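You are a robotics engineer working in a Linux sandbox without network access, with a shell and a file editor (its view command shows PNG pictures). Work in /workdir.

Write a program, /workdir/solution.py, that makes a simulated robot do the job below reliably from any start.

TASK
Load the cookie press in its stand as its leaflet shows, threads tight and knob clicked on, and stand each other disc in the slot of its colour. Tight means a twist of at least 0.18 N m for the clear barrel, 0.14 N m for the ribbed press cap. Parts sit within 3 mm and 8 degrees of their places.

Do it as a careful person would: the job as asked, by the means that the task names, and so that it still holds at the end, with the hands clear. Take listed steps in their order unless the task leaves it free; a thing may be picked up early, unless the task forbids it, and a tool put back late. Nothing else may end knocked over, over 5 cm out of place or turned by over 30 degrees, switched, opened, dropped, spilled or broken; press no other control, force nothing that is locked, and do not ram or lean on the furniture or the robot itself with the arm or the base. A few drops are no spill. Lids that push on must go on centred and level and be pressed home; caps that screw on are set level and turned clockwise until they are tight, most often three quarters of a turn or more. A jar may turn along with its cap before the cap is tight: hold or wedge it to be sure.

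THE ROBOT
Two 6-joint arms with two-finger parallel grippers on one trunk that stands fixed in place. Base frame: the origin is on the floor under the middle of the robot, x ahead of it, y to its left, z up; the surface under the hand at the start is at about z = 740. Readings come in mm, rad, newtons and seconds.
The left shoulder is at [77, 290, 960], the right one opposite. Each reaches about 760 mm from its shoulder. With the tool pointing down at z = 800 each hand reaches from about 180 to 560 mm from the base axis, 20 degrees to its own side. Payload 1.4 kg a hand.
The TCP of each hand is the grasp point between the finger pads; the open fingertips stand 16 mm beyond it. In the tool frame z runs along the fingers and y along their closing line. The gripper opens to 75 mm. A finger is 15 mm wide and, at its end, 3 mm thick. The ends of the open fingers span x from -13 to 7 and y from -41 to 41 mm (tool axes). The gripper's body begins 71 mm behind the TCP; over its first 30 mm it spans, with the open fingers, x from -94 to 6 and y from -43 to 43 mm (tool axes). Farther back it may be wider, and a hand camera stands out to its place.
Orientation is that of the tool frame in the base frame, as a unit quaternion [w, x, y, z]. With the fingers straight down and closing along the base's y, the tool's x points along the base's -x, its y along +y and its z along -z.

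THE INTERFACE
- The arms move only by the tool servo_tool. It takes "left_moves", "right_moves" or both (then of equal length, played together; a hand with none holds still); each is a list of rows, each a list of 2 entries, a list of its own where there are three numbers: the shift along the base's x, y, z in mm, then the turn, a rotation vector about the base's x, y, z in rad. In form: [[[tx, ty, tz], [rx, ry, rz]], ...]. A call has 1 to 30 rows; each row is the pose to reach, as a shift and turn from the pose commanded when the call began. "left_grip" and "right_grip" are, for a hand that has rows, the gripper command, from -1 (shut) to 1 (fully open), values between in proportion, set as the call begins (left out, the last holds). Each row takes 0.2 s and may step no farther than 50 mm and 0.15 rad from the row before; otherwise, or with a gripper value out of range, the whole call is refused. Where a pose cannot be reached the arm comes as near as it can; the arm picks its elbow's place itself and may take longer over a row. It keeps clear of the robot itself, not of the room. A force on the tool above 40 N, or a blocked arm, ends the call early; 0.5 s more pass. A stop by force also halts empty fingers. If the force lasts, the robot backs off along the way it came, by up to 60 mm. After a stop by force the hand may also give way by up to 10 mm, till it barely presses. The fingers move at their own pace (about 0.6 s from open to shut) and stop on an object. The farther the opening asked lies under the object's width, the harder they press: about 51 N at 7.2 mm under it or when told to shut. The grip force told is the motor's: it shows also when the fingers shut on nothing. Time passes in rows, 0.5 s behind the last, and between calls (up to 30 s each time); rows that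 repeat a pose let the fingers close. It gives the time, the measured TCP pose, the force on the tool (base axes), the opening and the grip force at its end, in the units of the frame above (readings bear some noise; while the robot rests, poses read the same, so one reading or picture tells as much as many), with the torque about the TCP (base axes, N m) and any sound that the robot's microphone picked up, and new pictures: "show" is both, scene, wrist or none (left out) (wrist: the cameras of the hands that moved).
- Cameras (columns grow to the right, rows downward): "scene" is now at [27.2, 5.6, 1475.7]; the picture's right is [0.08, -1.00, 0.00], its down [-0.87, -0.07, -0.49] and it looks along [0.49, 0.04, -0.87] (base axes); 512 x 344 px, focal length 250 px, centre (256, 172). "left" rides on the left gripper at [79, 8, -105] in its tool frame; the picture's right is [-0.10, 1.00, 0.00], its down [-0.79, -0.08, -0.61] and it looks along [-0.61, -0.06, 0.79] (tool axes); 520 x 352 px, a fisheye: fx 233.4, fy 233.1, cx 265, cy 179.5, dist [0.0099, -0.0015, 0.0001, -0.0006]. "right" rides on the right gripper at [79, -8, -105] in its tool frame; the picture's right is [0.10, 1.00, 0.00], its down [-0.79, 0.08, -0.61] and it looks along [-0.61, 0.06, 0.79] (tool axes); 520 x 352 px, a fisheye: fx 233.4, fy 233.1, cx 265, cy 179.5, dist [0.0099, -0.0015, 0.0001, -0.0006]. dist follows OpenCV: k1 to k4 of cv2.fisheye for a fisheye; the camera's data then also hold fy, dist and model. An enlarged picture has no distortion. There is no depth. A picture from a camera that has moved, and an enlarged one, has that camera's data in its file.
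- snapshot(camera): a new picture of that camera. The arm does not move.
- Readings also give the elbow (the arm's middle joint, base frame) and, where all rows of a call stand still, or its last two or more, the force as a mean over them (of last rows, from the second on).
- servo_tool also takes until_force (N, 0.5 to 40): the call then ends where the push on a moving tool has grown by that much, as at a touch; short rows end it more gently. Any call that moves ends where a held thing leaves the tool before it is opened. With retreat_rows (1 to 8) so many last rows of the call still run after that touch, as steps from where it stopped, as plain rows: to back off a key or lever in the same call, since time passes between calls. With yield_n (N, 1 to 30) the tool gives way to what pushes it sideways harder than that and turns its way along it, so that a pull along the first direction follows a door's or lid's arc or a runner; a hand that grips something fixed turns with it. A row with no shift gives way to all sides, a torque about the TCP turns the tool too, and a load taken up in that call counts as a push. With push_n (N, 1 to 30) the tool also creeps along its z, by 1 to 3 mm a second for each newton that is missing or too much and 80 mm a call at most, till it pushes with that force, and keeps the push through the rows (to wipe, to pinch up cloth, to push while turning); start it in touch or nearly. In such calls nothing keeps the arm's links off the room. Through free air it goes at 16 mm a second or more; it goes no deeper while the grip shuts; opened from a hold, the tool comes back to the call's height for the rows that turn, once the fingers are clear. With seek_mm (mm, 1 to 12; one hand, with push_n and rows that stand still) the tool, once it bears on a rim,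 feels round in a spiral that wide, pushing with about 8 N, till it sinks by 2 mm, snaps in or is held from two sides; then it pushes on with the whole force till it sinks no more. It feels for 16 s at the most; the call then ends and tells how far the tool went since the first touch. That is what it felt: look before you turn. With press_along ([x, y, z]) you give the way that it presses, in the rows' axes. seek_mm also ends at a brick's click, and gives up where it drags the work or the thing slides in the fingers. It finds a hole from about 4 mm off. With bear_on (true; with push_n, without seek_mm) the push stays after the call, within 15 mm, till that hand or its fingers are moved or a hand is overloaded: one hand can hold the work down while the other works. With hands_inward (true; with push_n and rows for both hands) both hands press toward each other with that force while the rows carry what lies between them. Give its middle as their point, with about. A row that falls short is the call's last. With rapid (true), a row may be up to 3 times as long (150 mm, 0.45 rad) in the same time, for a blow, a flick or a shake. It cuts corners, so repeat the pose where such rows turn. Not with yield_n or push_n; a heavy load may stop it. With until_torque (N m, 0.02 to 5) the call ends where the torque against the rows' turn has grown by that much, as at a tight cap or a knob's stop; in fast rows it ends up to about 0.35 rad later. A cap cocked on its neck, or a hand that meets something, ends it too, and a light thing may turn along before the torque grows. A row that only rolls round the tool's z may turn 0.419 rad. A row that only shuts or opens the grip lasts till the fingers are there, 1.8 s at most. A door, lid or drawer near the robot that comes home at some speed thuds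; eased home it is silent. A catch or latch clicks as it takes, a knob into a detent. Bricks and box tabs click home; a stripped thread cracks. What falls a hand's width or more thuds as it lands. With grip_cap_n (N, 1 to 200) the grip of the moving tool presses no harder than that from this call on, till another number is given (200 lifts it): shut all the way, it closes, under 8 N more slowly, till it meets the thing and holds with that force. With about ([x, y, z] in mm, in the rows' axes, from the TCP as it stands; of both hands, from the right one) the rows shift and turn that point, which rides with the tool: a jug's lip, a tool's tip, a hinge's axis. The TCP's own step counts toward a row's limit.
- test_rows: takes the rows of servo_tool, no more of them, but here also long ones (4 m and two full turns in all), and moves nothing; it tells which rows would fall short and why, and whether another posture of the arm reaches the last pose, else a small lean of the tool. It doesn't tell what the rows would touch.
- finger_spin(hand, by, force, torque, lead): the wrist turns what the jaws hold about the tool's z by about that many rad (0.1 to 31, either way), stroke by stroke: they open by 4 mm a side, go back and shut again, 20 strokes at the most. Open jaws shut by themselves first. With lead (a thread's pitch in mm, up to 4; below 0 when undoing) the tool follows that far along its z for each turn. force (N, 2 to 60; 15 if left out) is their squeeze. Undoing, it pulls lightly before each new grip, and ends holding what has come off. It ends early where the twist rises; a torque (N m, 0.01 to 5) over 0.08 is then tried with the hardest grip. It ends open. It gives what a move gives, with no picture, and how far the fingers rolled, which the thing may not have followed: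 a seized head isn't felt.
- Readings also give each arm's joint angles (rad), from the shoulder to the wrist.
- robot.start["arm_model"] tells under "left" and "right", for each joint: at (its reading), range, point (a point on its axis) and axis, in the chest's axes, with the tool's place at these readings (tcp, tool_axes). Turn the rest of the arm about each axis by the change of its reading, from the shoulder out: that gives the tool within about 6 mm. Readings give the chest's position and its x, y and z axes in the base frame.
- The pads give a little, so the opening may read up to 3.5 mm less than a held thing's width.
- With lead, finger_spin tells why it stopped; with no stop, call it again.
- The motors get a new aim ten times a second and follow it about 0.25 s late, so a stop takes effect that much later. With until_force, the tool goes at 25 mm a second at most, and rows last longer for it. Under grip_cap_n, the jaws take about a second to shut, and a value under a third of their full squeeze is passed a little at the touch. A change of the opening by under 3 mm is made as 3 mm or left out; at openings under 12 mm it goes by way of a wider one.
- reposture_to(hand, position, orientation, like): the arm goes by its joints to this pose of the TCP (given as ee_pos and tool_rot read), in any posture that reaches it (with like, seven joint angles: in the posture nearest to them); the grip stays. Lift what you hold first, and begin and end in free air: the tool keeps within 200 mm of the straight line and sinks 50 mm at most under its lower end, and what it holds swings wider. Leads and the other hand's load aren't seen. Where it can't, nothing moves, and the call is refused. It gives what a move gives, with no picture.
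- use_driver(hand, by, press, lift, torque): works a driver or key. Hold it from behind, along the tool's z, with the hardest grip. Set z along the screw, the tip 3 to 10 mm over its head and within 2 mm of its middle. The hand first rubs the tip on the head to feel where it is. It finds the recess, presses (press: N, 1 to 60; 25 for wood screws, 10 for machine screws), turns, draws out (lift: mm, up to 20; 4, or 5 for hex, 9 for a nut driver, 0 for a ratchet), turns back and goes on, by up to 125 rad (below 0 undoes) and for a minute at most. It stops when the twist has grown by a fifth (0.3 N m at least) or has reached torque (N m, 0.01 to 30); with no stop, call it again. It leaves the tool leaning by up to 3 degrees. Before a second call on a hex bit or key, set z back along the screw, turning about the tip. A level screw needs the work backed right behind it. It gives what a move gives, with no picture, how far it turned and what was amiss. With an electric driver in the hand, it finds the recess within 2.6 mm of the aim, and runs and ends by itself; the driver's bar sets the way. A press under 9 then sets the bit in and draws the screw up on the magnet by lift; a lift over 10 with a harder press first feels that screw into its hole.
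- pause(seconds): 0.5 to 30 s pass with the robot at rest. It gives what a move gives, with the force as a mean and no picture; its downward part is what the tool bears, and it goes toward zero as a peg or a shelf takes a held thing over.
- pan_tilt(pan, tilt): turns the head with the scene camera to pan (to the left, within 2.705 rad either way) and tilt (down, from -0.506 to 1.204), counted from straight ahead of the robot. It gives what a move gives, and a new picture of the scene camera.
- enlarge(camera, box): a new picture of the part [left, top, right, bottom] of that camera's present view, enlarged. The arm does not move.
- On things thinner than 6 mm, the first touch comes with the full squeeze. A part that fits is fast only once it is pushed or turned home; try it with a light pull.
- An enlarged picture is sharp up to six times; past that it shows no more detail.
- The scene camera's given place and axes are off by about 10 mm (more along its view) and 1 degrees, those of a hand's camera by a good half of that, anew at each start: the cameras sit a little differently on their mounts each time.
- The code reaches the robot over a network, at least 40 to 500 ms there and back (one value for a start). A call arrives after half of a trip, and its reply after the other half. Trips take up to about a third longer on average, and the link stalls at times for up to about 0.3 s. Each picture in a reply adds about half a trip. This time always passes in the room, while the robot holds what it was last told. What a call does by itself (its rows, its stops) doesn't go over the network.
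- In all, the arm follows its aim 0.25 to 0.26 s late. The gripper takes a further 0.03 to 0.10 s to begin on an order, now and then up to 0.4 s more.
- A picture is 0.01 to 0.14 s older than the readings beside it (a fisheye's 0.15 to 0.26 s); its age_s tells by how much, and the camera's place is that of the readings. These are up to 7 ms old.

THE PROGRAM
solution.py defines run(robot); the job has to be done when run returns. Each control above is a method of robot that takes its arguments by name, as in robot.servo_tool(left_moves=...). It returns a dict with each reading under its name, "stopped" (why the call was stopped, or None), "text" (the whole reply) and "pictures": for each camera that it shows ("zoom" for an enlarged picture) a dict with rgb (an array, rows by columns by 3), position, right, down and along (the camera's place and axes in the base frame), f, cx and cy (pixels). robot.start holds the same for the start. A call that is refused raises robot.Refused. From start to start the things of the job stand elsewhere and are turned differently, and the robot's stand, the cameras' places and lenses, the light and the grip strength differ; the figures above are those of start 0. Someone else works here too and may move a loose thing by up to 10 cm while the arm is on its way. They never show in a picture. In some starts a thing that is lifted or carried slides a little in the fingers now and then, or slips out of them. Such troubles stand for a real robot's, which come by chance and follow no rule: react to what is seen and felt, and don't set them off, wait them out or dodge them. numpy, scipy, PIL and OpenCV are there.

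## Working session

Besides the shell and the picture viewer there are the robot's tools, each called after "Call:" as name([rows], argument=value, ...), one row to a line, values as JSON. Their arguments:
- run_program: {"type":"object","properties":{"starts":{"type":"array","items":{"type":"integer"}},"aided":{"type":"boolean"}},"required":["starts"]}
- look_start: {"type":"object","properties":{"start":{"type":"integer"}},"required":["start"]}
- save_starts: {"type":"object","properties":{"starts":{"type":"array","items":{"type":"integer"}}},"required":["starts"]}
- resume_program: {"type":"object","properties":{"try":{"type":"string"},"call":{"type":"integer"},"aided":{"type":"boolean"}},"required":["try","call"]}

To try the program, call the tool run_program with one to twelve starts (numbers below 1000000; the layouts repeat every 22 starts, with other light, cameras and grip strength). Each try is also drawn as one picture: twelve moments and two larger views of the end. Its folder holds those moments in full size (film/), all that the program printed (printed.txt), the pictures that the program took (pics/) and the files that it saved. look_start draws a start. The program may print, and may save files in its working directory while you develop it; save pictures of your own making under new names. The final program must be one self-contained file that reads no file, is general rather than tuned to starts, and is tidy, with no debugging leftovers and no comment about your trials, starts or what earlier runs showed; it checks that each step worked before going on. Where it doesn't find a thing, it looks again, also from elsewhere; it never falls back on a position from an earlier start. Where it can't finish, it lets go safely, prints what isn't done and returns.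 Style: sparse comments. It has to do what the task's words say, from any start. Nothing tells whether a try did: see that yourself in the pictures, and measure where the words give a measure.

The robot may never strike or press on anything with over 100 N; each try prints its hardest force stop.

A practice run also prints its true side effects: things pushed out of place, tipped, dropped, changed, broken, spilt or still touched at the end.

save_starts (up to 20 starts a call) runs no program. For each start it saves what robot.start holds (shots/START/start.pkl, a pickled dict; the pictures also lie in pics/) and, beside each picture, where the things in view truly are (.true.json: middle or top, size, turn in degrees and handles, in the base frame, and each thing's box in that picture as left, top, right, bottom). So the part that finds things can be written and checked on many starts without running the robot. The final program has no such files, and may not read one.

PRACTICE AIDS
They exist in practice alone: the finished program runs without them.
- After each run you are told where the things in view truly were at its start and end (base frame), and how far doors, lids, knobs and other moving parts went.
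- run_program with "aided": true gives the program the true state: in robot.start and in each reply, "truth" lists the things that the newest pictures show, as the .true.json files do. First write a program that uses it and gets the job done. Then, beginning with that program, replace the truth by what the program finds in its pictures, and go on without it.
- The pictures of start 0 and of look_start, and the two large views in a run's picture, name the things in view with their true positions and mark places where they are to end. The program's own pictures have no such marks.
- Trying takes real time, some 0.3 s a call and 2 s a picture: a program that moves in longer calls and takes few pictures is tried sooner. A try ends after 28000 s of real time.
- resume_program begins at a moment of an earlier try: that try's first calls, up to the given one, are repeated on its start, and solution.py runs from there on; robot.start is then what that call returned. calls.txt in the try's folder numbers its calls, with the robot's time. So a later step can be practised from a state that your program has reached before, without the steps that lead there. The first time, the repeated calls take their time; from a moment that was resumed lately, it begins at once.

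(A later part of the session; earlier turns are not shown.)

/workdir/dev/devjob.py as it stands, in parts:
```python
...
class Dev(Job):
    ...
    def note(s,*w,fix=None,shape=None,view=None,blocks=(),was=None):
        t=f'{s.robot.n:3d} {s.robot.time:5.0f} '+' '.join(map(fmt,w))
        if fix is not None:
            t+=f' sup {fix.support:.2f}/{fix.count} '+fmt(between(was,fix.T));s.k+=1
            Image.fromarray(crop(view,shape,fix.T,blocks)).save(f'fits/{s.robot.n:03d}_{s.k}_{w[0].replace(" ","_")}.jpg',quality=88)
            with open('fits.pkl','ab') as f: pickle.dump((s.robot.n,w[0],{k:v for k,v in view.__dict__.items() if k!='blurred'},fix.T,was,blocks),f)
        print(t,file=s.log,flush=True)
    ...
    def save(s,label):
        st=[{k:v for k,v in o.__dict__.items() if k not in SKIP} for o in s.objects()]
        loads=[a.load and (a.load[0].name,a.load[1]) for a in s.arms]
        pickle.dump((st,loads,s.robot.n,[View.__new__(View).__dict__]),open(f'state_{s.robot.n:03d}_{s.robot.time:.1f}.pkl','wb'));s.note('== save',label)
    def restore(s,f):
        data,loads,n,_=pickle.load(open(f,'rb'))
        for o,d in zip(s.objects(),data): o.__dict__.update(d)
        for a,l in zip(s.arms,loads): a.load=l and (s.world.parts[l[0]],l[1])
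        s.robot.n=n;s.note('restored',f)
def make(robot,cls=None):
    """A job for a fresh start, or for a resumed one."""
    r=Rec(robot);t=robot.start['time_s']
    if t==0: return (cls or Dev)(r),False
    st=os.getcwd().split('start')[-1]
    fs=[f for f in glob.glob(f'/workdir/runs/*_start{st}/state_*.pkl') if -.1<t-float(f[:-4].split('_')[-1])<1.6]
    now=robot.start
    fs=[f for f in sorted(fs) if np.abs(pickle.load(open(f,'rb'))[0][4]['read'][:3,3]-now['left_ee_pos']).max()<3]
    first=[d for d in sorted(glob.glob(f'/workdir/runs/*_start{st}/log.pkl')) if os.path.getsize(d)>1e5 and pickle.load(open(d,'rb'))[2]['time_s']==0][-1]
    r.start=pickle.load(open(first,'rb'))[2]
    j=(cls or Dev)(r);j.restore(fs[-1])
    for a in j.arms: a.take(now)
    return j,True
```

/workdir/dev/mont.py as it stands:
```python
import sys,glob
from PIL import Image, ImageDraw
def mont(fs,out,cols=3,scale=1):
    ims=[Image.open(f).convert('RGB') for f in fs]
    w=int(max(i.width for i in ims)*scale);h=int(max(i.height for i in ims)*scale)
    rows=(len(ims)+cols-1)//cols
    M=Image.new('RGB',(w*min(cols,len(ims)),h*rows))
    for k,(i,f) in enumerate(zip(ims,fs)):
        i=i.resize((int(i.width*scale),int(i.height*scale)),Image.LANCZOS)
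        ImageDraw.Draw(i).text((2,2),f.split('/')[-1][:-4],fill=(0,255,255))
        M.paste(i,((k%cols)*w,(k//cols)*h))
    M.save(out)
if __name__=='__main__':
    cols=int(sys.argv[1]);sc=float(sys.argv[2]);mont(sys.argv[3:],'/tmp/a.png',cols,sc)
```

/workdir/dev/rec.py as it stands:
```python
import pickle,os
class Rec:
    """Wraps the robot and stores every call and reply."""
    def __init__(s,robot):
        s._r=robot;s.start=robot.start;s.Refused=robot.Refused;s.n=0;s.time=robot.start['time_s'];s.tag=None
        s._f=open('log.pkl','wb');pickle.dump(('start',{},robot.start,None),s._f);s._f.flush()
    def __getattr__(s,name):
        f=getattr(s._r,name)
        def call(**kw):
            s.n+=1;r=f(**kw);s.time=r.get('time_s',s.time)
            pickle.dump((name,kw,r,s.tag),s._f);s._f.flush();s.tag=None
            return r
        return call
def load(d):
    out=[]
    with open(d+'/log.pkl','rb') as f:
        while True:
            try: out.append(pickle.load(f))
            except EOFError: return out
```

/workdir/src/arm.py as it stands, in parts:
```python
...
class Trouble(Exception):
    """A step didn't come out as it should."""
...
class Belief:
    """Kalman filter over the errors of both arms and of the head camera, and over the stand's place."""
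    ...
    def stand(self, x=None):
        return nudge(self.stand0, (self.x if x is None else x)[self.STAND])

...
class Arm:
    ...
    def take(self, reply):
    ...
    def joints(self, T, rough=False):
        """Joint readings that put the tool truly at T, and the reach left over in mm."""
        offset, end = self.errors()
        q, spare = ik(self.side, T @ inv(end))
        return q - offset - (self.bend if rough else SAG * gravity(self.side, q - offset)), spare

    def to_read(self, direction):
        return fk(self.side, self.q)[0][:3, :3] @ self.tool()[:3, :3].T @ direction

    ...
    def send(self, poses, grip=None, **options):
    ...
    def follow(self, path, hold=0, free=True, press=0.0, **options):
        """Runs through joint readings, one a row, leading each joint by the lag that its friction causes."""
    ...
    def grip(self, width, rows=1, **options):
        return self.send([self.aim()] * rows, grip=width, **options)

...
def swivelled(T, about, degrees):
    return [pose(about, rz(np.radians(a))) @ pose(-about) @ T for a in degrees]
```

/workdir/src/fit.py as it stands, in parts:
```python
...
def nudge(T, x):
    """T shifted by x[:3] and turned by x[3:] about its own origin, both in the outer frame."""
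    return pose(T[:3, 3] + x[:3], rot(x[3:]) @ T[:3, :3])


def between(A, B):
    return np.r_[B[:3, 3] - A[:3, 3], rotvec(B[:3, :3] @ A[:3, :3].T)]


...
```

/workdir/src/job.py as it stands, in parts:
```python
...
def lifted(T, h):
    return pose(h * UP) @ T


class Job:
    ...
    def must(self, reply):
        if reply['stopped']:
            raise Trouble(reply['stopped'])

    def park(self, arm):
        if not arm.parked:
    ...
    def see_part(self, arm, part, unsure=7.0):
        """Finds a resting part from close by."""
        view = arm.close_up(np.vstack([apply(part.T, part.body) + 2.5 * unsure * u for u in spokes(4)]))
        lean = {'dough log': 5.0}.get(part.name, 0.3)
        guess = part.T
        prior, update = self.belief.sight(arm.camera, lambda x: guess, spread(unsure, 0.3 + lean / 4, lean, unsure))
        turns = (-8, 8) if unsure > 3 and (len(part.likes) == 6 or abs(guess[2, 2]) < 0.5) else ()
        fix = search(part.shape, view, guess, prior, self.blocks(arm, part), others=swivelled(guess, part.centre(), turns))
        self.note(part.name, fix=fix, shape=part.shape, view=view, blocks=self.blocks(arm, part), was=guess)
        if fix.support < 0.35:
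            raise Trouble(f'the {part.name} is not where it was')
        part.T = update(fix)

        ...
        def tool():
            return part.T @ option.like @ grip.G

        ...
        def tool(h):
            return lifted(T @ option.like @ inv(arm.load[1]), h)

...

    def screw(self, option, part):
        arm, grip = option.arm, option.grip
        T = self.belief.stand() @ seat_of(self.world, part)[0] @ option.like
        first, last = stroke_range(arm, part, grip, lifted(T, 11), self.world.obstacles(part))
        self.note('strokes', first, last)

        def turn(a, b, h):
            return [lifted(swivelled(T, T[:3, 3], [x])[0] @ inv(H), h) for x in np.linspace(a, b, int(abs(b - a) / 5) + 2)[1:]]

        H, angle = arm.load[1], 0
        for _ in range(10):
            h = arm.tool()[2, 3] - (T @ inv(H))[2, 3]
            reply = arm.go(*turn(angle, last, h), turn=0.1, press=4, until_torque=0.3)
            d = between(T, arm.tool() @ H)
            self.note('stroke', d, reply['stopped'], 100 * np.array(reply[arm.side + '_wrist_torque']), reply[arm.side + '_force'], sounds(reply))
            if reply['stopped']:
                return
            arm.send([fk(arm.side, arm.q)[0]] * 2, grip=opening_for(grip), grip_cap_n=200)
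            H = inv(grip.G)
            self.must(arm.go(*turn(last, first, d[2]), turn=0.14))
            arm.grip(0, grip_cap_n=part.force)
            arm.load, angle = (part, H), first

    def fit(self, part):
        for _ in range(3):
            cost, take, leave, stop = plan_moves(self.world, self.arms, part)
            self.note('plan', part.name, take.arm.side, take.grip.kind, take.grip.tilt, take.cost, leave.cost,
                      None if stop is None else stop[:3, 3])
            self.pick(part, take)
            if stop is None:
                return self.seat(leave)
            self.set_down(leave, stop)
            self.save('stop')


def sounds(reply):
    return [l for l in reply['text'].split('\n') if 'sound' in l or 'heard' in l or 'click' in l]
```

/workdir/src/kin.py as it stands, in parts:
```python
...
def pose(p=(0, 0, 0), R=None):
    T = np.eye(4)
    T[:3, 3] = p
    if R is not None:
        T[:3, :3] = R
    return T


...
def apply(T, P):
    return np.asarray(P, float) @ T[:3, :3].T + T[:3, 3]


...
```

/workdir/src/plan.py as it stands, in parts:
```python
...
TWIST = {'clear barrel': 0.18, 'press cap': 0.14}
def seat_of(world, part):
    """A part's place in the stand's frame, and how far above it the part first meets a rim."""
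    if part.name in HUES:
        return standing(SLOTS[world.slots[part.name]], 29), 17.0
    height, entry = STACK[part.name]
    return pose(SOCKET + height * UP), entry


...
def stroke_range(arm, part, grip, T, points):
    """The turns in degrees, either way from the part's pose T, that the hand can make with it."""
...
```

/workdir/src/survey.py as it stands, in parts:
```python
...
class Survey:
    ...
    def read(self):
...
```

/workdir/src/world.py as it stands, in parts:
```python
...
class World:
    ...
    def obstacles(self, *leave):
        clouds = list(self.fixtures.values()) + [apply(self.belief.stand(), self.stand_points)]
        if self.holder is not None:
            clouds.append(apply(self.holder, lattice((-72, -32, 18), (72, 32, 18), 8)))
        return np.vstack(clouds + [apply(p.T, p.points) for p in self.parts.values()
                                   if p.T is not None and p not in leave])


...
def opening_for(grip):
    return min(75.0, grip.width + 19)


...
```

```bash
cd /workdir; cat runs/018_start15/notes.txt
```

```text
 43    66 restored /workdir/runs/013_start15/state_043_66.4.pkl
 43    66 == save tree disc
 43    66 plan tree disc left above 0 0.48 0.10 None
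 45    70 tree disc sup 0.52/50 [-3.4 5.4 -0.7|0.1 -0.1 0.1]
 50    76 tree disc sup 0.62/60 [0.2 -2.9 0.3|0.1 -0.2 -0.1]
 51    77 at grasp [-0.0 0.2 -1.0|-0.1 0.8 -0.2]
 52    79 gripped 46.60 13.20 [0.5 -0.1 -1.6|-0.1 0.6 -0.3]
 55    83 held tree disc sup 0.58/44 [-0.3 0.0 -0.1|0.2 -0.0 -0.0]
 55    83 stand sup 0.80/123 [-1.3 0.9 -0.4|0.2 0.0 -0.0]
 57    85 held tree disc sup 0.51/39 [0.1 -0.0 0.0|0.0 -0.2 0.0]
 57    85 stand sup 0.84/118 [0.4 -0.6 -0.1|-0.0 -0.1 -0.0]
 59    88 aligned [-0.2 -0.0 2.0|0.2 0.4 0.4]
 60    89 entering [2.9 -2.2 3.2|-0.2 -0.5 -0.2]
 60    89 down [2.9 -2.2 3.1|-0.2 -0.5 -0.2] [0.4, 0.8, 2.2]
 61    89 held tree disc sup 0.59/45 [-0.0 0.0 -0.0|0.0 -0.1 0.0]
 61    89 stand sup 0.84/119 [0.0 -0.1 -0.0|0.0 -0.1 -0.0]
 65    94 trimmed [-0.3 0.0 2.7|0.3 0.2 -0.4] [-2.0, 1.0, 0.2]
 68    96 stand sup 0.92/174 [-0.5 0.8 0.5|0.2 0.0 -0.1]
 68    96 seated tree disc sup 0.60/37 [-0.0 -0.6 -0.7|-0.9 -1.2 -0.0]
 68    96 == save clear barrel
 68    96 plan clear barrel left side -46 1.21 1.96 [260.0, -20.0, 740.0]
 70   101 clear barrel sup 0.56/104 [-1.1 8.9 0.3|0.0 0.2 3.6]
 72   105 at grasp [-0.3 0.1 0.4|-0.1 0.1 0.3]
 73   107 gripped 47.50 22.10 [-0.7 -0.1 -0.6|-0.2 0.0 0.2]
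 76   113 held clear barrel sup 0.64/112 [0.3 0.2 -0.6|-0.1 0.2 -0.0]
 78   116 set down [0.3 0.1 0.4|-0.2 -0.2 0.2]
 81   120 == save stop
 81   120 plan clear barrel left above 0 0.00 0.12 None
 83   125 clear barrel sup 0.57/106 [1.3 -3.1 -0.1|-0.5 -0.1 0.0]
 86   130 at grasp [0.1 -1.2 0.9|-0.2 -0.0 -0.3]
 87   131 gripped 47.30 22.00 [-0.1 -0.6 -1.3|-0.1 -0.1 -0.1]
 90   135 held clear barrel sup 0.69/119 [-0.1 -0.3 0.9|-0.3 -0.3 -0.0]
 90   135 stand sup 0.74/154 [-0.5 3.8 -0.5|0.4 0.2 0.2]
 92   137 held clear barrel sup 0.74/128 [-0.1 -0.1 0.1|-0.1 0.0 0.0]
 92   137 stand sup 0.79/135 [1.0 -1.3 0.2|-0.1 -0.1 -0.1]
 93   138 aligned [-0.3 0.2 -3.5|0.0 0.0 -0.2]
 94   140 entering [0.6 -0.8 -5.0|-0.1 -0.2 -0.3]
 95   141 down [1.2 -0.2 5.0|-0.2 -0.2 0.2] [2.8, -1.3, 5.1]
 96   142 pressed [-0.1 -0.7 4.5|-0.1 -0.2 -0.0] [4.9, -2.3, 9.1] []
 96   142 == save screw
 96   142 strokes 100 -100
 97   147 stroke [-0.7 -1.7 4.4|-0.4 -0.2 -99.7] None [-5.0, -14.0, 7.0] [-1.5, 0.9, 3.4] []
103   172 stroke [-0.8 -1.5 3.0|-0.4 -0.2 -100.1] None [11.0, 5.0, 10.0] [7.4, -4.5, 3.0] []
109   199 stroke [-0.1 -1.3 1.9|-0.3 -0.2 -99.5] None [-7.0, 2.0, 5.0] [5.4, -2.3, 2.7] []
115   225 stroke [-0.8 -1.5 1.4|-0.7 -0.2 -99.9] None [-4.0, 11.0, 12.0] [8.5, -4.7, 2.7] []
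120   241 stroke [-1.1 -0.7 0.5|0.2 0.8 66.4] stopped in row 9 (left hand): the torque grew by the amount asked; the commanded pose is now the measured one [2.0, -7.0, 3.0] [0.4, -0.4, 1.2] []
125   245 stand sup 0.72/105 [0.2 1.6 0.1|0.1 0.1 0.1]
125   245 seated clear barrel sup 0.68/119 [0.4 -0.2 -0.3|-0.2 -0.3 -0.0]
125   245 == save dough log
125   245 plan dough log right above 32 0.65 1.20 None
128   254 dough log sup 0.45/58 [-5.2 -0.6 0.1|-0.9 -0.1 -0.0]
134   261 at grasp [-1.0 -0.6 -1.4|0.4 0.4 0.1]
135   263 gripped 37.80 4.00 [-1.4 -1.0 -2.8|0.2 0.3 0.0]
138   268 held dough log sup 0.18/19 [0.2 0.0 0.1|-0.2 0.2 0.0]
138   268 stand sup 0.64/223 [0.9 -0.3 0.8|0.1 -0.2 -0.3]
140   270 held dough log sup 0.16/17 [0.2 0.1 0.1|-0.2 0.1 0.0]
140   270 stand sup 0.65/207 [0.6 -0.7 0.2|-0.0 -0.0 -0.1]
143   273 aligned [-0.2 0.1 -5.7|-0.0 -0.1 -0.1]
144   275 entering [-0.3 -1.0 -10.6|-0.3 0.4 0.1]
145   276 down [0.9 0.1 3.9|-0.0 -0.3 -0.2] [1.9, 3.2, 4.2]
148   279 stand sup 0.63/154 [-0.0 1.1 1.1|0.1 -0.1 -0.1]
148   279 seated dough log sup 0.32/45 [-0.1 0.1 0.3|-0.7 -0.6 -0.0]
148   279 == save piston
148   279 plan piston right above 32 0.64 0.64 None
150   283 piston sup 0.53/72 [-2.7 -0.2 0.7|-0.1 -0.1 0.0]
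157   291 at grasp [0.3 -1.5 -3.1|-0.0 0.3 -0.1]
158   293 gripped 10.90 24.10 [-1.0 -2.3 -4.0|-0.3 0.4 -0.2]
161   298 held piston sup 0.72/83 [-1.1 -0.7 2.7|0.3 -0.1 0.0]
161   298 stand sup 0.62/176 [0.0 1.3 0.0|0.1 -0.1 0.0]
163   300 held piston sup 0.68/78 [0.0 0.1 -0.0|0.1 -0.1 0.0]
163   300 stand sup 0.64/164 [-0.2 0.1 0.0|-0.0 -0.0 0.0]
165   303 aligned [-0.1 -0.4 -3.9|0.3 -0.1 -0.2]
166   304 entering [-0.1 -0.2 -7.8|0.2 -0.2 -0.1]
167   306 down [0.4 -0.1 -0.1|0.2 -0.3 0.1] [1.1, 0.1, 1.8]
168   308 pressed [0.1 0.7 -1.3|0.0 0.0 0.1] [-3.5, -4.2, 1.3] []
172   311 stand sup 0.68/202 [1.7 0.0 0.7|0.1 -0.3 -0.2]
172   311 seated piston sup 0.68/92 [1.2 0.7 0.1|0.3 -0.3 -0.0]
172   311 == save press cap
172   311 plan press cap left above 8 0.12 0.16 None
175   323 press cap sup 0.25/35 [-2.7 1.6 0.1|-0.0 -0.0 -0.0]
```

```bash
cd /workdir; F=runs/018_start15/fits; python3 dev/mont.py 4 0.6 $F/070* $F/090* $F/125*seated* $F/128* $F/138* $F/148*seated* $F/161* $F/172*seated* $F/175*; python3 - <<'E'
import sys;sys.path[:0]=['/workdir/src','/workdir/dev']
from rec import load
L=load('runs/018_start15')
for i in (115,120):
    n,kw,r,t=L[i-43];print(i,{k:(len(v) if k.endswith('moves') else v) for k,v in kw.items()},r['time_s'],[k for k in r if k not in L[2][2]])
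for i in range(97,104): print(i,L[i-43][0],L[i-43][2].get('time_s'),len(L[i-43][1].get('left_moves',[])))
print([x for x in L[-1][2]['truth'] if 'barrel' in x['name'] or 'cap' in x['name']])
E
```

```text
115 {'left_moves': 11, 'until_torque': 0.3} 224.7 ['time_s', 'left_ee_pos', 'left_tool_rot', 'left_force', 'left_wrist_torque', 'left_width', 'left_grasp_force', 'left_joint angles', 'left_elbow', 'right_ee_pos', 'right_tool_rot', 'right_force', 'right_wrist_torque', 'right_width', 'right_grasp_force', 'right_joint angles', 'right_elbow', "left joints allow a turn about the tool's z of", 'chest position', 'chest axes', 'head pan, tilt']
120 {'left_moves': 30, 'until_torque': 0.3} 240.7 ['time_s', 'left_ee_pos', 'left_tool_rot', 'left_force', 'left_wrist_torque', 'left_width', 'left_grasp_force', 'left_joint angles', 'left_elbow', 'right_ee_pos', 'right_tool_rot', 'right_force', 'right_wrist_torque', 'right_width', 'right_grasp_force', 'right_joint angles', 'right_elbow', "left joints allow a turn about the tool's z of", 'chest position', 'chest axes', 'head pan, tilt', 'stopped in row 9 (left hand)']
97 servo_tool 147.1 21
98 servo_tool 148.2 2
99 servo_tool 154.8 30
100 servo_tool 157.8 11
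101 servo_tool 159.6 1
102 servo_tool 169.4 30
103 servo_tool 172.3 11
[{'name': 'clear barrel', 'centre': [405.0, 100.0, 819.0], 'size': [48.0, 48.0, 95.0], 'yaw': 51.0, 'tilt': 0, 'foot_top_z': [772.0, 867.0]}, {'name': 'ribbed press cap', 'centre': [285.0, 96.0, 748.0], 'size': [58.0, 58.0, 17.0], 'yaw': 103.0, 'tilt': 0, 'foot_top_z': [740.0, 757.0]}]
```

View /tmp/a.png

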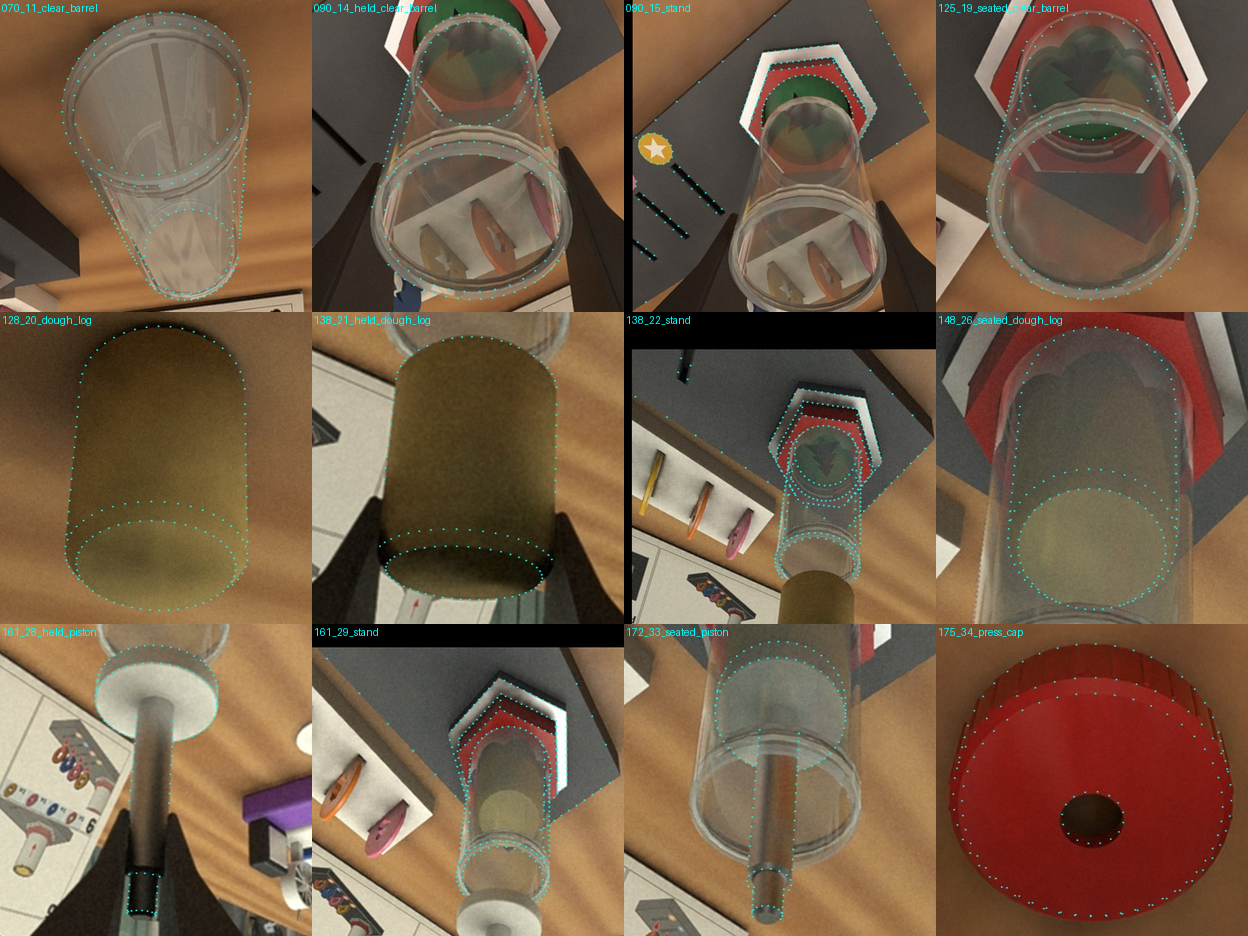

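```bash
cd /workdir; python3 - <<'E'
def sub(f,a,b):
    s=open(f).read();assert s.count(a)==1,(f,a,s.count(a));open(f,'w').write(s.replace(a,b))
sub('dev/devjob.py',"def make(robot,cls=None):","def make(robot,cls=None,state=None):")
sub('dev/devjob.py',"j.restore(fs[-1])","j.restore(state or fs[-1])")
E
ls runs/018_start15/state*; cat > solution.py <<'E'
import sys;sys.path[:0]=['/workdir/src','/workdir/dev']
from devjob import *
def run(robot):
    j,resumed=make(robot,state=glob.glob('/workdir/runs/018_start15/state_096*')[0])
    a=j.arms[0];a.command=None;a.aim();T0=a.read;C0=a.command
    def step(x):
        r=a.send([pose(C0[:3,3],rz(-x)@C0[:3,:3])]*3)
        j.note('cmd %.3f got %.3f'%(x,-between(T0,a.read)[5]),'tz',r['left_wrist_torque'][2],r['left_force'],[l for l in r['text'].split('\n') if l.split(':')[0] not in j.arms[1].reply or 'ound' in l][:3] if x>0 and len(r)>len(r0) else '',r['stopped'])
    r0=a.send([a.aim()]*2)
    for x in (0,.01,.02,.03,.04,.05,.06,.08,.1,.06,.03,0,-.01,0,.05,.1,.13,.16,.2,.25,.3): step(x)
    print([x for x in a.wide and robot.snapshot(camera='left')['truth'] if 'barrel' in x['name'] or 'stand' in x['name']])
    a.grip(0,grip_cap_n=200)
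    for x in (.3,.35,.4,.45,.5,.55,.6): step(x)
E
```

```text
runs/018_start15/state_043_66.5.pkl
runs/018_start15/state_068_96.3.pkl
runs/018_start15/state_081_120.0.pkl
runs/018_start15/state_096_142.3.pkl
runs/018_start15/state_125_245.0.pkl
runs/018_start15/state_148_279.4.pkl
runs/018_start15/state_172_311.2.pkl
```

Call:
resume_program(try="018_start15", call=120, aided=true)

```text
start 15: the program ran to its end; ended at 278 s after 32 calls; force stops 0; side effects: cp barrel is still touched; picture: runs/019_start15/film.png
truly, at the start (base frame, mm): slate press stand middle [405.0, 15.0, 755.0], turned -90.0 degrees; nozzle ring middle [522.0, 163.0, 750.0], turned 11.0 degrees; tree disc middle [444.0, 370.0, 759.0], turned -91.0 degrees; chilled dough log middle [457.0, -205.0, 765.0], turned -154.0 degrees; press piston middle [349.0, -212.0, 779.0], turned -101.0 degrees; star disc middle [505.0, 5.0, 769.0], turned -4.0 degrees; heart disc middle [510.0, 77.0, 769.0], turned -4.0 degrees; fish disc middle [503.0, -31.0, 769.0], turned -4.0 degrees; shell disc middle [508.0, 41.0, 769.0], turned -4.0 degrees; clear barrel middle [390.0, 223.0, 764.0], turned 174.0 degrees; ribbed press cap middle [285.0, 96.0, 748.0], turned 103.0 degrees; black palm knob middle [608.0, -249.0, 754.0], turned -66.0 degrees; dough coaster middle [325.0, -285.0, 742.0], turned 90.0 degrees; white disc holder middle [507.0, 23.0, 749.0], turned -94.0 degrees; disc rest middle [444.0, 370.0, 749.0], turned 89.0 degrees; purple round plug middle [413.0, 444.0, 746.0], turned -90.0 degrees
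truly, at the end (base frame, mm): slate press stand middle [403.0, 15.0, 755.0], turned -97.0 degrees; nozzle ring middle [413.0, 100.0, 773.0], turned 21.0 degrees; tree disc middle [413.0, 100.0, 771.0], turned -56.0 degrees; chilled dough log middle [457.0, -205.0, 765.0], turned -154.0 degrees; press piston middle [349.0, -212.0, 779.0], turned -101.0 degrees; star disc middle [505.0, 5.0, 769.0], turned -4.0 degrees; fish disc middle [503.0, -31.0, 769.0], turned -4.0 degrees; shell disc middle [508.0, 41.0, 769.0], turned -4.0 degrees; clear barrel middle [414.0, 100.0, 820.0], turned 32.0 degrees; ribbed press cap middle [285.0, 96.0, 748.0], turned 103.0 degrees; black palm knob middle [608.0, -249.0, 754.0], turned -66.0 degrees; white disc holder middle [507.0, 23.0, 749.0], turned -94.0 degrees; cookie press leaflet middle [690.0, 71.0, 873.0], turned -90.0 degrees; disc rest middle [444.0, 370.0, 749.0], turned 89.0 degrees; purple round plug middle [413.0, 444.0, 746.0], turned -90.0 degrees; dough coaster middle [325.0, -285.0, 742.0], turned 90.0 degrees
[{'name': 'slate press stand', 'centre': [405.0, 15.0, 755.0], 'size': [280.0, 96.0, 30.0], 'yaw': -90.0, 'tilt': 0, 'foot_top_z': [740.0, 770.0]}, {'name': 'clear barrel', 'centre': [406.0, 100.0, 820.0], 'size': [48.0, 48.0, 95.0], 'yaw': 44.0, 'tilt': 1, 'foot_top_z': [772.0, 868.0]}]
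```

```bash
cd /workdir; cat runs/019_start15/notes.txt
```

```text
 96   241 restored /workdir/runs/018_start15/state_096_142.3.pkl
 99   244 cmd 0.000 got -0.000 tz 0.04 [-0.2, 0.3, 0.7]  None
100   245 cmd 0.010 got 0.004 tz 0.02 [-0.3, 1.0, -0.3]  None
101   246 cmd 0.020 got 0.015 tz 0.07 [-3.3, 2.4, -0.5]  None
102   248 cmd 0.030 got 0.021 tz 0.05 [-3.7, 1.8, -0.2]  None
103   249 cmd 0.040 got 0.023 tz 0.11 [-3.8, 1.9, 1.4]  None
104   250 cmd 0.050 got 0.025 tz 0.20 [-5.3, 2.1, 0.3]  None
105   251 cmd 0.060 got 0.027 tz 0.24 [-6.3, 3.1, 0.1]  None
106   253 cmd 0.080 got 0.033 tz 0.37 [-5.8, 2.1, 0.9]  None
107   254 cmd 0.100 got 0.039 tz 0.43 [-6.0, 2.6, 0.2]  None
108   255 cmd 0.060 got 0.037 tz 0.18 [-0.6, -0.3, 1.0]  None
109   256 cmd 0.030 got 0.033 tz -0.05 [1.6, -2.0, 0.6]  None
110   257 cmd 0.000 got 0.016 tz -0.07 [4.1, -1.7, 1.3]  None
111   259 cmd -0.010 got 0.006 tz -0.03 [2.5, -0.3, 0.2]  None
112   260 cmd 0.000 got 0.008 tz -0.05 [2.6, -0.8, 0.5]  None
113   261 cmd 0.050 got 0.035 tz 0.11 [-1.8, 0.9, -0.7]  None
114   262 cmd 0.100 got 0.046 tz 0.39 [-3.7, 1.6, -0.1]  None
115   264 cmd 0.130 got 0.063 tz 0.57 [-8.4, 2.4, 0.0]  None
116   265 cmd 0.160 got 0.085 tz 0.61 [-4.9, 2.5, 1.4]  None
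117   266 cmd 0.200 got 0.112 tz 0.72 [-4.7, 0.7, -0.9]  None
118   267 cmd 0.250 got 0.151 tz 0.83 [-5.2, 2.0, 0.4]  None
119   269 cmd 0.300 got 0.186 tz 0.91 [-5.5, 1.8, 0.5]  None
121   271 cmd 0.300 got 0.195 tz 0.82 [-3.2, 0.8, 0.3]  None
122   272 cmd 0.350 got 0.215 tz 1.06 [-5.7, 2.2, -0.1]  None
123   273 cmd 0.400 got 0.250 tz 1.24 [-4.8, 2.6, -0.3]  None
124   274 cmd 0.450 got 0.280 tz 1.36 [-8.4, 4.2, -0.5]  None
125   276 cmd 0.500 got 0.322 tz 1.42 [-5.2, 2.8, -0.5]  None
126   277 cmd 0.550 got 0.369 tz 1.41 [-1.5, 1.6, 0.0]  None
127   278 cmd 0.600 got 0.421 tz 1.48 [-5.1, 2.4, -0.3]  None
```

```bash
cd /workdir; cat > dev/sub.py <<'E'
def sub(f,a,b):
    s=open(f).read();assert s.count(a)==1,(f,a[:60],s.count(a));open(f,'w').write(s.replace(a,b))
def swap(f,start,end,b):
    s=open(f).read();assert s.count(start)==1,(f,start,s.count(start));i=s.index(start);k=s.index(end,i+1) if end else len(s)
    open(f,'w').write(s[:i]+b+s[k:])
E
PYTHONPATH=dev python3 - <<'E'
from sub import *
s=open('src/job.py').read().replace('fix.support < 0.35','fix.support < 0.15');open('src/job.py','w').write(s)
swap('src/job.py','    def screw(self','    def fit(self','''    def twist(self, arm, axis, wanted):
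        """Winds the wrist up against the thread; gives the twist that it bore, less the joints' friction."""
        before, start = arm.tool(), arm.aim()
        about = apply(arm.read @ inv(before), axis)
        for angle in np.arange(0.05, 0.2, 0.025):
            reply = self.must(arm.send([pose(about, rot(-angle * arm.to_read(UP))) @ pose(-about) @ start] * 3))
            arm_of_force = (arm.tool()[:3, 3] - axis) / 1000
            torque = (reply[arm.side + '_wrist_torque'] + np.cross(arm_of_force, reply[arm.side + '_force']))[2] - 0.12
            self.note('twist', angle, torque, between(before, arm.tool()))
            if torque >= wanted:
                break
        return torque

    def screw(self, option, part):
        arm, grip = option.arm, option.grip
        T = self.belief.stand() @ seat_of(self.world, part)[0] @ option.like
        first, last = stroke_range(arm, part, grip, lifted(T, 11), self.world.obstacles(part))
        self.note('strokes', first, last)

        def state():
            now = inv(T) @ arm.tool() @ H
            return np.degrees(np.arctan2(now[1, 0], now[0, 0])) * T[2, 2], now[2, 3] * T[2, 2]

        def turn(to, step):
            angle, h = state()
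            angles = np.linspace(angle, to, int(abs(to - angle) / step) + 2)[1:]
            return [arm.joints(lifted(S @ inv(H), h))[0] for S in swivelled(T, T[:3, 3], angles)]

        H = arm.load[1]
        for _ in range(16):
            reply = arm.follow(turn(last, 6.5), press=4, until_torque=0.25)
            self.note('stroke', between(T, arm.tool() @ H), reply['stopped'], 100 * np.array(reply[arm.side + '_wrist_torque']), reply[arm.side + '_force'], sounds(reply))
            if reply['stopped'] and self.twist(arm, T[:3, 3], TWIST[part.name] + 0.1) >= TWIST[part.name] + 0.1:
                return
            if state()[0] < last + 15:
                arm.send([fk(arm.side, arm.q)[0]] * 2, grip=opening_for(grip) - 6, grip_cap_n=200)
                self.must(arm.follow(turn(first, 7.8)))
                arm.grip(0, grip_cap_n=part.force)

''')
sub('src/job.py',"""            raise Trouble(reply['stopped'])
""","""            raise Trouble(reply['stopped'])
        return reply
""")
E
cat > solution.py <<'E'
import sys;sys.path[:0]=['/workdir/src','/workdir/dev']
from devjob import *
def run(robot):
    j,resumed=make(robot)
    if not resumed: j.start()
    for p in list(j.world.parts.values()):
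        if not p.home:
            j.save(p.name);j.fit(p)
    j.save('end')
E
```

```text
(no output)
```

Call:
resume_program(try="018_start15", call=172, aided=true)

```text
start 15: the program crashed; ended at 463 s after 70 calls; force stops 0; side effects: cp knob is still touched; picture: runs/020_start15/film.png
truly, at the start (base frame, mm): slate press stand middle [405.0, 15.0, 755.0], turned -90.0 degrees; nozzle ring middle [522.0, 163.0, 750.0], turned 11.0 degrees; tree disc middle [444.0, 370.0, 759.0], turned -91.0 degrees; chilled dough log middle [457.0, -205.0, 765.0], turned -154.0 degrees; press piston middle [349.0, -212.0, 779.0], turned -101.0 degrees; star disc middle [505.0, 5.0, 769.0], turned -4.0 degrees; heart disc middle [510.0, 77.0, 769.0], turned -4.0 degrees; fish disc middle [503.0, -31.0, 769.0], turned -4.0 degrees; shell disc middle [508.0, 41.0, 769.0], turned -4.0 degrees; clear barrel middle [390.0, 223.0, 764.0], turned 174.0 degrees; ribbed press cap middle [285.0, 96.0, 748.0], turned 103.0 degrees; black palm knob middle [608.0, -249.0, 754.0], turned -66.0 degrees; dough coaster middle [325.0, -285.0, 742.0], turned 90.0 degrees; white disc holder middle [507.0, 23.0, 749.0], turned -94.0 degrees; disc rest middle [444.0, 370.0, 749.0], turned 89.0 degrees; purple round plug middle [413.0, 444.0, 746.0], turned -90.0 degrees
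truly, at the end (base frame, mm): slate press stand middle [405.0, 15.0, 755.0], turned -90.0 degrees; nozzle ring middle [405.0, 100.0, 772.0], turned 29.0 degrees; tree disc middle [406.0, 100.0, 770.0], turned -46.0 degrees; chilled dough log middle [404.0, 101.0, 796.0], turned -145.0 degrees; press piston middle [406.0, 101.0, 859.0], turned -75.0 degrees; star disc middle [505.0, 5.0, 769.0], turned -4.0 degrees; heart disc middle [510.0, 77.0, 769.0], turned -4.0 degrees; fish disc middle [503.0, -31.0, 769.0], turned -4.0 degrees; shell disc middle [508.0, 41.0, 769.0], turned -4.0 degrees; clear barrel middle [405.0, 100.0, 819.0], turned 48.0 degrees; ribbed press cap middle [405.0, 100.0, 864.0], turned 145.0 degrees; black palm knob middle [418.0, 111.0, 900.0], turned -22.0 degrees; white disc holder middle [507.0, 23.0, 749.0], turned -94.0 degrees; cookie press leaflet middle [690.0, 71.0, 873.0], turned -90.0 degrees; disc rest middle [444.0, 370.0, 749.0], turned 89.0 degrees; purple lead middle [315.0, 470.0, 742.0]
Traceback (most recent call last):
  File "solution.py", line 8, in run
    j.save(p.name);j.fit(p)
                   ~~~~~^^^
  File "/workdir/src/job.py", line 310, in fit
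    return self.seat(leave)
           ~~~~~~~~~^^^^^^^
  File "/workdir/src/job.py", line 248, in seat
    self.let_go(arm, option.grip, 20, part.name in SHORT)
    ~~~~~~~~~~~^^^^^^^^^^^^^^^^^^^^^^^^^^^^^^^^^^^^^^^^^^
  File "/workdir/src/job.py", line 182, in let_go
    self.must(arm.send([fk(arm.side, arm.q)[0]]))
              ~~~~~~~~^^^^^^^^^^^^^^^^^^^^^^^^^^
  File "/workdir/src/arm.py", line 176, in send
    reply = self.take(self.robot.servo_tool(**{self.side + '_moves': rows}, **options))
                      ~~~~~~~~~~~~~~~~~~~~~^^^^^^^^^^^^^^^^^^^^^^^^^^^^^^^^^^^^^^^^^^^
  File "/workdir/dev/rec.py", line 10, in call
    s.n+=1;r=f(**kw);s.time=r.get('time_s',s.time)
             ~^^^^^^
Refused: row 1 steps farther than a row can; nothing moved
```

```bash
cd /workdir; cat runs/020_start15/notes.txt
```

```text
172   311 restored /workdir/runs/018_start15/state_172_311.2.pkl
172   311 == save press cap
172   311 plan press cap left above 8 0.12 0.16 None
175   323 press cap sup 0.29/40 [-3.2 1.4 0.1|0.0 0.0 0.0]
177   326 at grasp [-0.3 -0.4 -0.4|0.1 0.1 -0.1]
178   328 gripped 57.40 24.10 [-0.0 -0.1 -1.0|0.1 0.1 0.1]
181   333 held press cap sup 0.66/78 [-1.1 0.8 2.7|-0.3 -0.5 0.0]
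181   333 stand sup 0.65/262 [2.2 2.5 0.3|0.1 -0.1 0.4]
183   335 held press cap sup 0.75/89 [0.0 -0.0 0.0|0.0 -0.0 0.0]
183   335 stand sup 0.70/256 [0.6 0.0 -0.0|-0.0 -0.1 0.0]
184   336 aligned [0.2 -0.4 1.7|-0.3 -0.0 0.4]
185   338 entering [-0.1 0.4 -7.1|0.2 0.0 -0.0]
186   340 down [-1.1 1.0 8.9|-0.2 0.2 -0.2] [1.1, -2.5, 7.2]
187   342 pressed [-2.2 -0.1 8.4|-0.1 -0.2 0.1] [-4.3, 1.8, 9.7] []
187   342 == save screw
187   342 strokes 100 -100
188   347 stroke [-0.4 -0.6 9.5|-0.4 0.1 -99.9] None [-4.0, -4.0, 5.0] [6.6, -3.0, 4.2] []
193   365 stroke [-0.6 -0.5 7.1|-0.2 -0.3 -99.7] None [-4.0, -21.0, 10.0] [2.0, -0.4, 2.1] []
198   383 stroke [-0.6 -0.4 6.1|0.0 -0.1 -100.0] None [-6.0, -6.0, 7.0] [5.4, -3.1, 3.1] []
203   401 stroke [0.5 -0.6 5.3|-0.1 -0.1 -99.7] None [-18.0, -23.0, 15.0] [5.2, -3.3, 1.4] []
207   413 stroke [-2.1 -2.3 5.5|-0.1 0.8 71.1] stopped in row 6 (left hand): the torque grew by the amount asked; the commanded pose is now the measured one [-5.0, 0.0, 8.0] [0.0, -0.3, -0.2] []
209   415 twist 0.05 -0.02 [-0.1 0.7 -0.2|0.0 0.0 -1.9]
210   416 twist 0.08 0.22 [-0.2 0.6 -0.3|0.0 -0.0 -2.2]
211   417 twist 0.10 0.31 [-0.4 0.4 -0.3|-0.0 0.0 -2.6]
215   421 stand sup 0.62/132 [0.2 0.2 0.4|-0.1 0.0 0.0]
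215   421 seated press cap sup 0.62/82 [-1.6 -0.7 4.9|-0.0 -0.1 -0.0]
215   421 == save palm knob
215   421 plan palm knob right above 32 0.64 0.64 None
218   430 palm knob sup 0.37/34 [-10.3 -2.3 -0.4|-0.0 0.1 -0.0]
225   439 at grasp [3.2 0.1 1.0|-0.0 -0.7 0.2]
226   440 gripped 36.50 38.40 [2.7 0.1 0.7|-0.1 -0.6 0.4]
229   446 held palm knob sup 0.51/33 [0.2 0.0 -0.1|0.2 -0.2 0.0]
229   446 stand sup 0.50/169 [0.1 0.1 0.6|0.1 -0.1 -0.0]
231   448 held palm knob sup 0.49/32 [0.1 0.0 -0.1|-0.0 -0.2 0.0]
231   448 stand sup 0.48/157 [-0.7 0.3 -0.0|-0.0 0.0 0.0]
236   453 aligned [1.9 -0.6 -2.6|0.6 -0.7 -0.1]
237   455 entering [3.1 0.8 1.4|1.0 -1.2 -0.1]
238   458 seek [11.3 10.4 2.2|4.9 -4.4 -0.1] ['chest position: [0.0, -0.1, 960.1]', 'chest axes: [[1.0, 0.0, 0.0001], [0.0, 1.0, 0.0001], [-0.0001, -0.0001, 1.0]]', 'head pan, tilt: [0.0, 1.03]']
240   461 down [1.0 2.4 4.0|0.5 -0.5 -0.1] [-3.3, -5.4, -2.1]
241   462 pressed [6.8 5.1 -7.6|0.8 -1.1 0.0] [-4.0, -3.6, 18.0] []
```

```bash
cd /workdir; F=runs/020_start15/fits; python3 dev/mont.py 3 0.7 $F/181*held* $F/215*seated* $F/218* $F/231*; cat > dev/joints.py <<'E'
import sys,pickle,glob;sys.path[:0]=['/workdir/src','/workdir/dev']
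from job import *
from rec import load
np.set_printoptions(precision=0,suppress=True,linewidth=200,sign=' ',formatter={'float':lambda x:'%5.0f'%x})
def trace(d,side):
    L=load(d);n0=0;cmd=None
    st=d.rstrip('/').split('start')[-1]
    first=[x for x in sorted(glob.glob(f'/workdir/runs/*_start{st}')) if glob.glob(x+'/pics/*') and glob.glob(x+'/log.pkl') and pickle.load(open(x+'/log.pkl','rb'))[2]['time_s']==0][-1]
    class R: start=pickle.load(open(first+'/log.pkl','rb'))[2]
    if L[0][2]['time_s']>0:
        w=open(d+'/notes.txt').readline().split();n0=int(w[0]);cmd=pickle.load(open(w[-1],'rb'))[0][4+(side=='right')]['command']
    a=Arm(R,side,Belief());a.take(L[0][2]);out=[]
    for i,(n,kw,r,t) in enumerate(L[1:],n0+1):
        if 'time_s' not in r: continue
        q0=a.q;a.take(r)
        if n=='reposture_to' and kw['hand']==side:
            w,x,y,z=kw['orientation'];cmd=pose(kw['position'],Rotation.from_quat([x,y,z,w]).as_matrix())
        elif n=='servo_tool' and side+'_moves' in kw and cmd is not None:
            c0=cmd;rows=kw[side+'_moves'];cmd=nudge(cmd,np.ravel(rows[-1]))
            out.append((i,len(rows),ik(side,c0)[0],ik(side,cmd)[0],q0,a.q,r))
            if r['stopped']: cmd=None
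    return out
if __name__=='__main__':
    lo,hi=int(sys.argv[3]),int(sys.argv[4])
    for i,n,c0,c1,q0,q1,r in trace(sys.argv[1],sys.argv[2]):
        if lo<=i<=hi: print('%3d %2d'%(i,n),'dcmd',1e3*(c1-c0),'dq',1e3*(q1-q0),'lag',1e3*(c1-q1),'F',np.array(r[sys.argv[2]+'_force']));q=q1
    print(q*100)
E
python3 dev/joints.py runs/020_start15 right 217 238; python3 -c "
import sys;sys.path[:0]=['dev']
from rec import load
L=load('runs/020_start15');r=L[238-172][2];print(r['text'][:400])"
```

```text
217 19 dcmd [ 1290  1093  -475 -1202    31  -103] dq [ 1272  1076  -467 -1186    26   -87] lag [    8    12   -13     6     5   -12] F [   -5    -0     1]
219  4 dcmd [   -6   -35   109   -81     3     1] dq [   -4     1    96   -84     2     0] lag [    6   -24    -0     9     6   -11] F [    4     0    -1]
220  5 dcmd [    3    75    14   -56     0     0] dq [    0    47    11   -48     4     0] lag [    9     3     3     1     2   -11] F [   -2    -0     3]
221  3 dcmd [    0   -47   -17    35    -3     0] dq [    2   -10    -4    16     1     2] lag [    7   -33   -10    20    -2   -13] F [    1     0    -3]
222  3 dcmd [   -1    11    17   -36   -10     0] dq [   -2     2     3   -34    -1    -2] lag [    8   -24     4    18   -11   -10] F [    4     1    -1]
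223  2 dcmd [    1     2    -2    18     0     2] dq [    1     0     0     2    -0     3] lag [    8   -22     2    34   -11   -12] F [    3    -0    -2]
224  2 dcmd [    0     0     0    -0     0     3] dq [   -0    -0     0     0     0     0] lag [    8   -22     2    33   -11    -9] F [    4     0    -1]
225  2 dcmd [   -0     0     0     0     0     0] dq [    1    -0    -0    -0     0    -0] lag [    8   -22     2    34   -11    -9] F [    4     0    -1]
226  1 dcmd [    0     0     0     0     0     0] dq [    0     0     0     2    -0     2] lag [    7   -22     2    32   -11   -11] F [   -1     0    -0]
227  4 dcmd [   -0   -83   -58   111     0     2] dq [    0   -75   -41   108     0    -0] lag [    7   -30   -15    34   -11    -9] F [   -0     0    -3]
228 16 dcmd [  795  -169  -272   461   -16   -24] dq [  791  -184  -271   473   -16   -24] lag [   11   -16   -16    22   -11    -9] F [    2     2    -0]
230  5 dcmd [    1    38    62   -77    17    -1] dq [    0     1    64   -68     3    -0] lag [   12    20   -19    14     3   -10] F [    1     0     2]
232  2 dcmd [    2   -11     2   -16     0     1] dq [    1    -0     5   -17    -1     0] lag [   12    10   -23    14     4    -9] F [    2     2     1]
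233  2 dcmd [    0    -0     5    -4    -1     0] dq [    1     1     3    -4     0    -0] lag [   12     9   -20    14     3    -9] F [    2     2     2]
234  2 dcmd [   -0    -0     3    -2     0     0] dq [   -0     0     1    -3    -0     0] lag [   12     9   -18    15     3    -9] F [    2     4     2]
235  2 dcmd [    0    -0     1     6     0     0] dq [   -1    -0     2    -6     1     0] lag [   13     9   -20    27     2    -9] F [    2     1     2]
236  2 dcmd [   -0    -0     2    -0     0     0] dq [    0    -0     0     0     0    -0] lag [   12     9   -17    26     2    -9] F [    1     1     2]
237  5 dcmd [   -1    16    18   -11     4    -3] dq [   -0    -2    12   -21     0     0] lag [   11    27   -11    36     6   -12] F [    4     5     6]
238  3 dcmd [    0     0     0     0     0     0] dq [   -0   -25    75  -140    -0    -0] lag [   11    52   -86   176     6   -12] F [    2     3    10]
[   87    57   -20  -113     0   -11]
time_s: 458.1
left_ee_pos: [122.7, 461.0, 1020.4]
left_tool_rot: [0.031, -0.563, 0.826, 0.02]
left_force: [0.7, 1.4, 0.8]
left_mean force: [1.35, 1.19, 0.72]
left_wrist_torque: [0.09, 0.05, 0.05]
left_width: 74.8
left_grasp_force: 0.0
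left_joint angles: [-1.201, -0.264, 0.0, 1.881, 1.45, 1.569, -0.005]
left_elbow: [42.0, 255.0, 1215.0]
right_ee_pos: [407.7, 122.8, 947.8]
right_tool_rot: [0.329, -0
```

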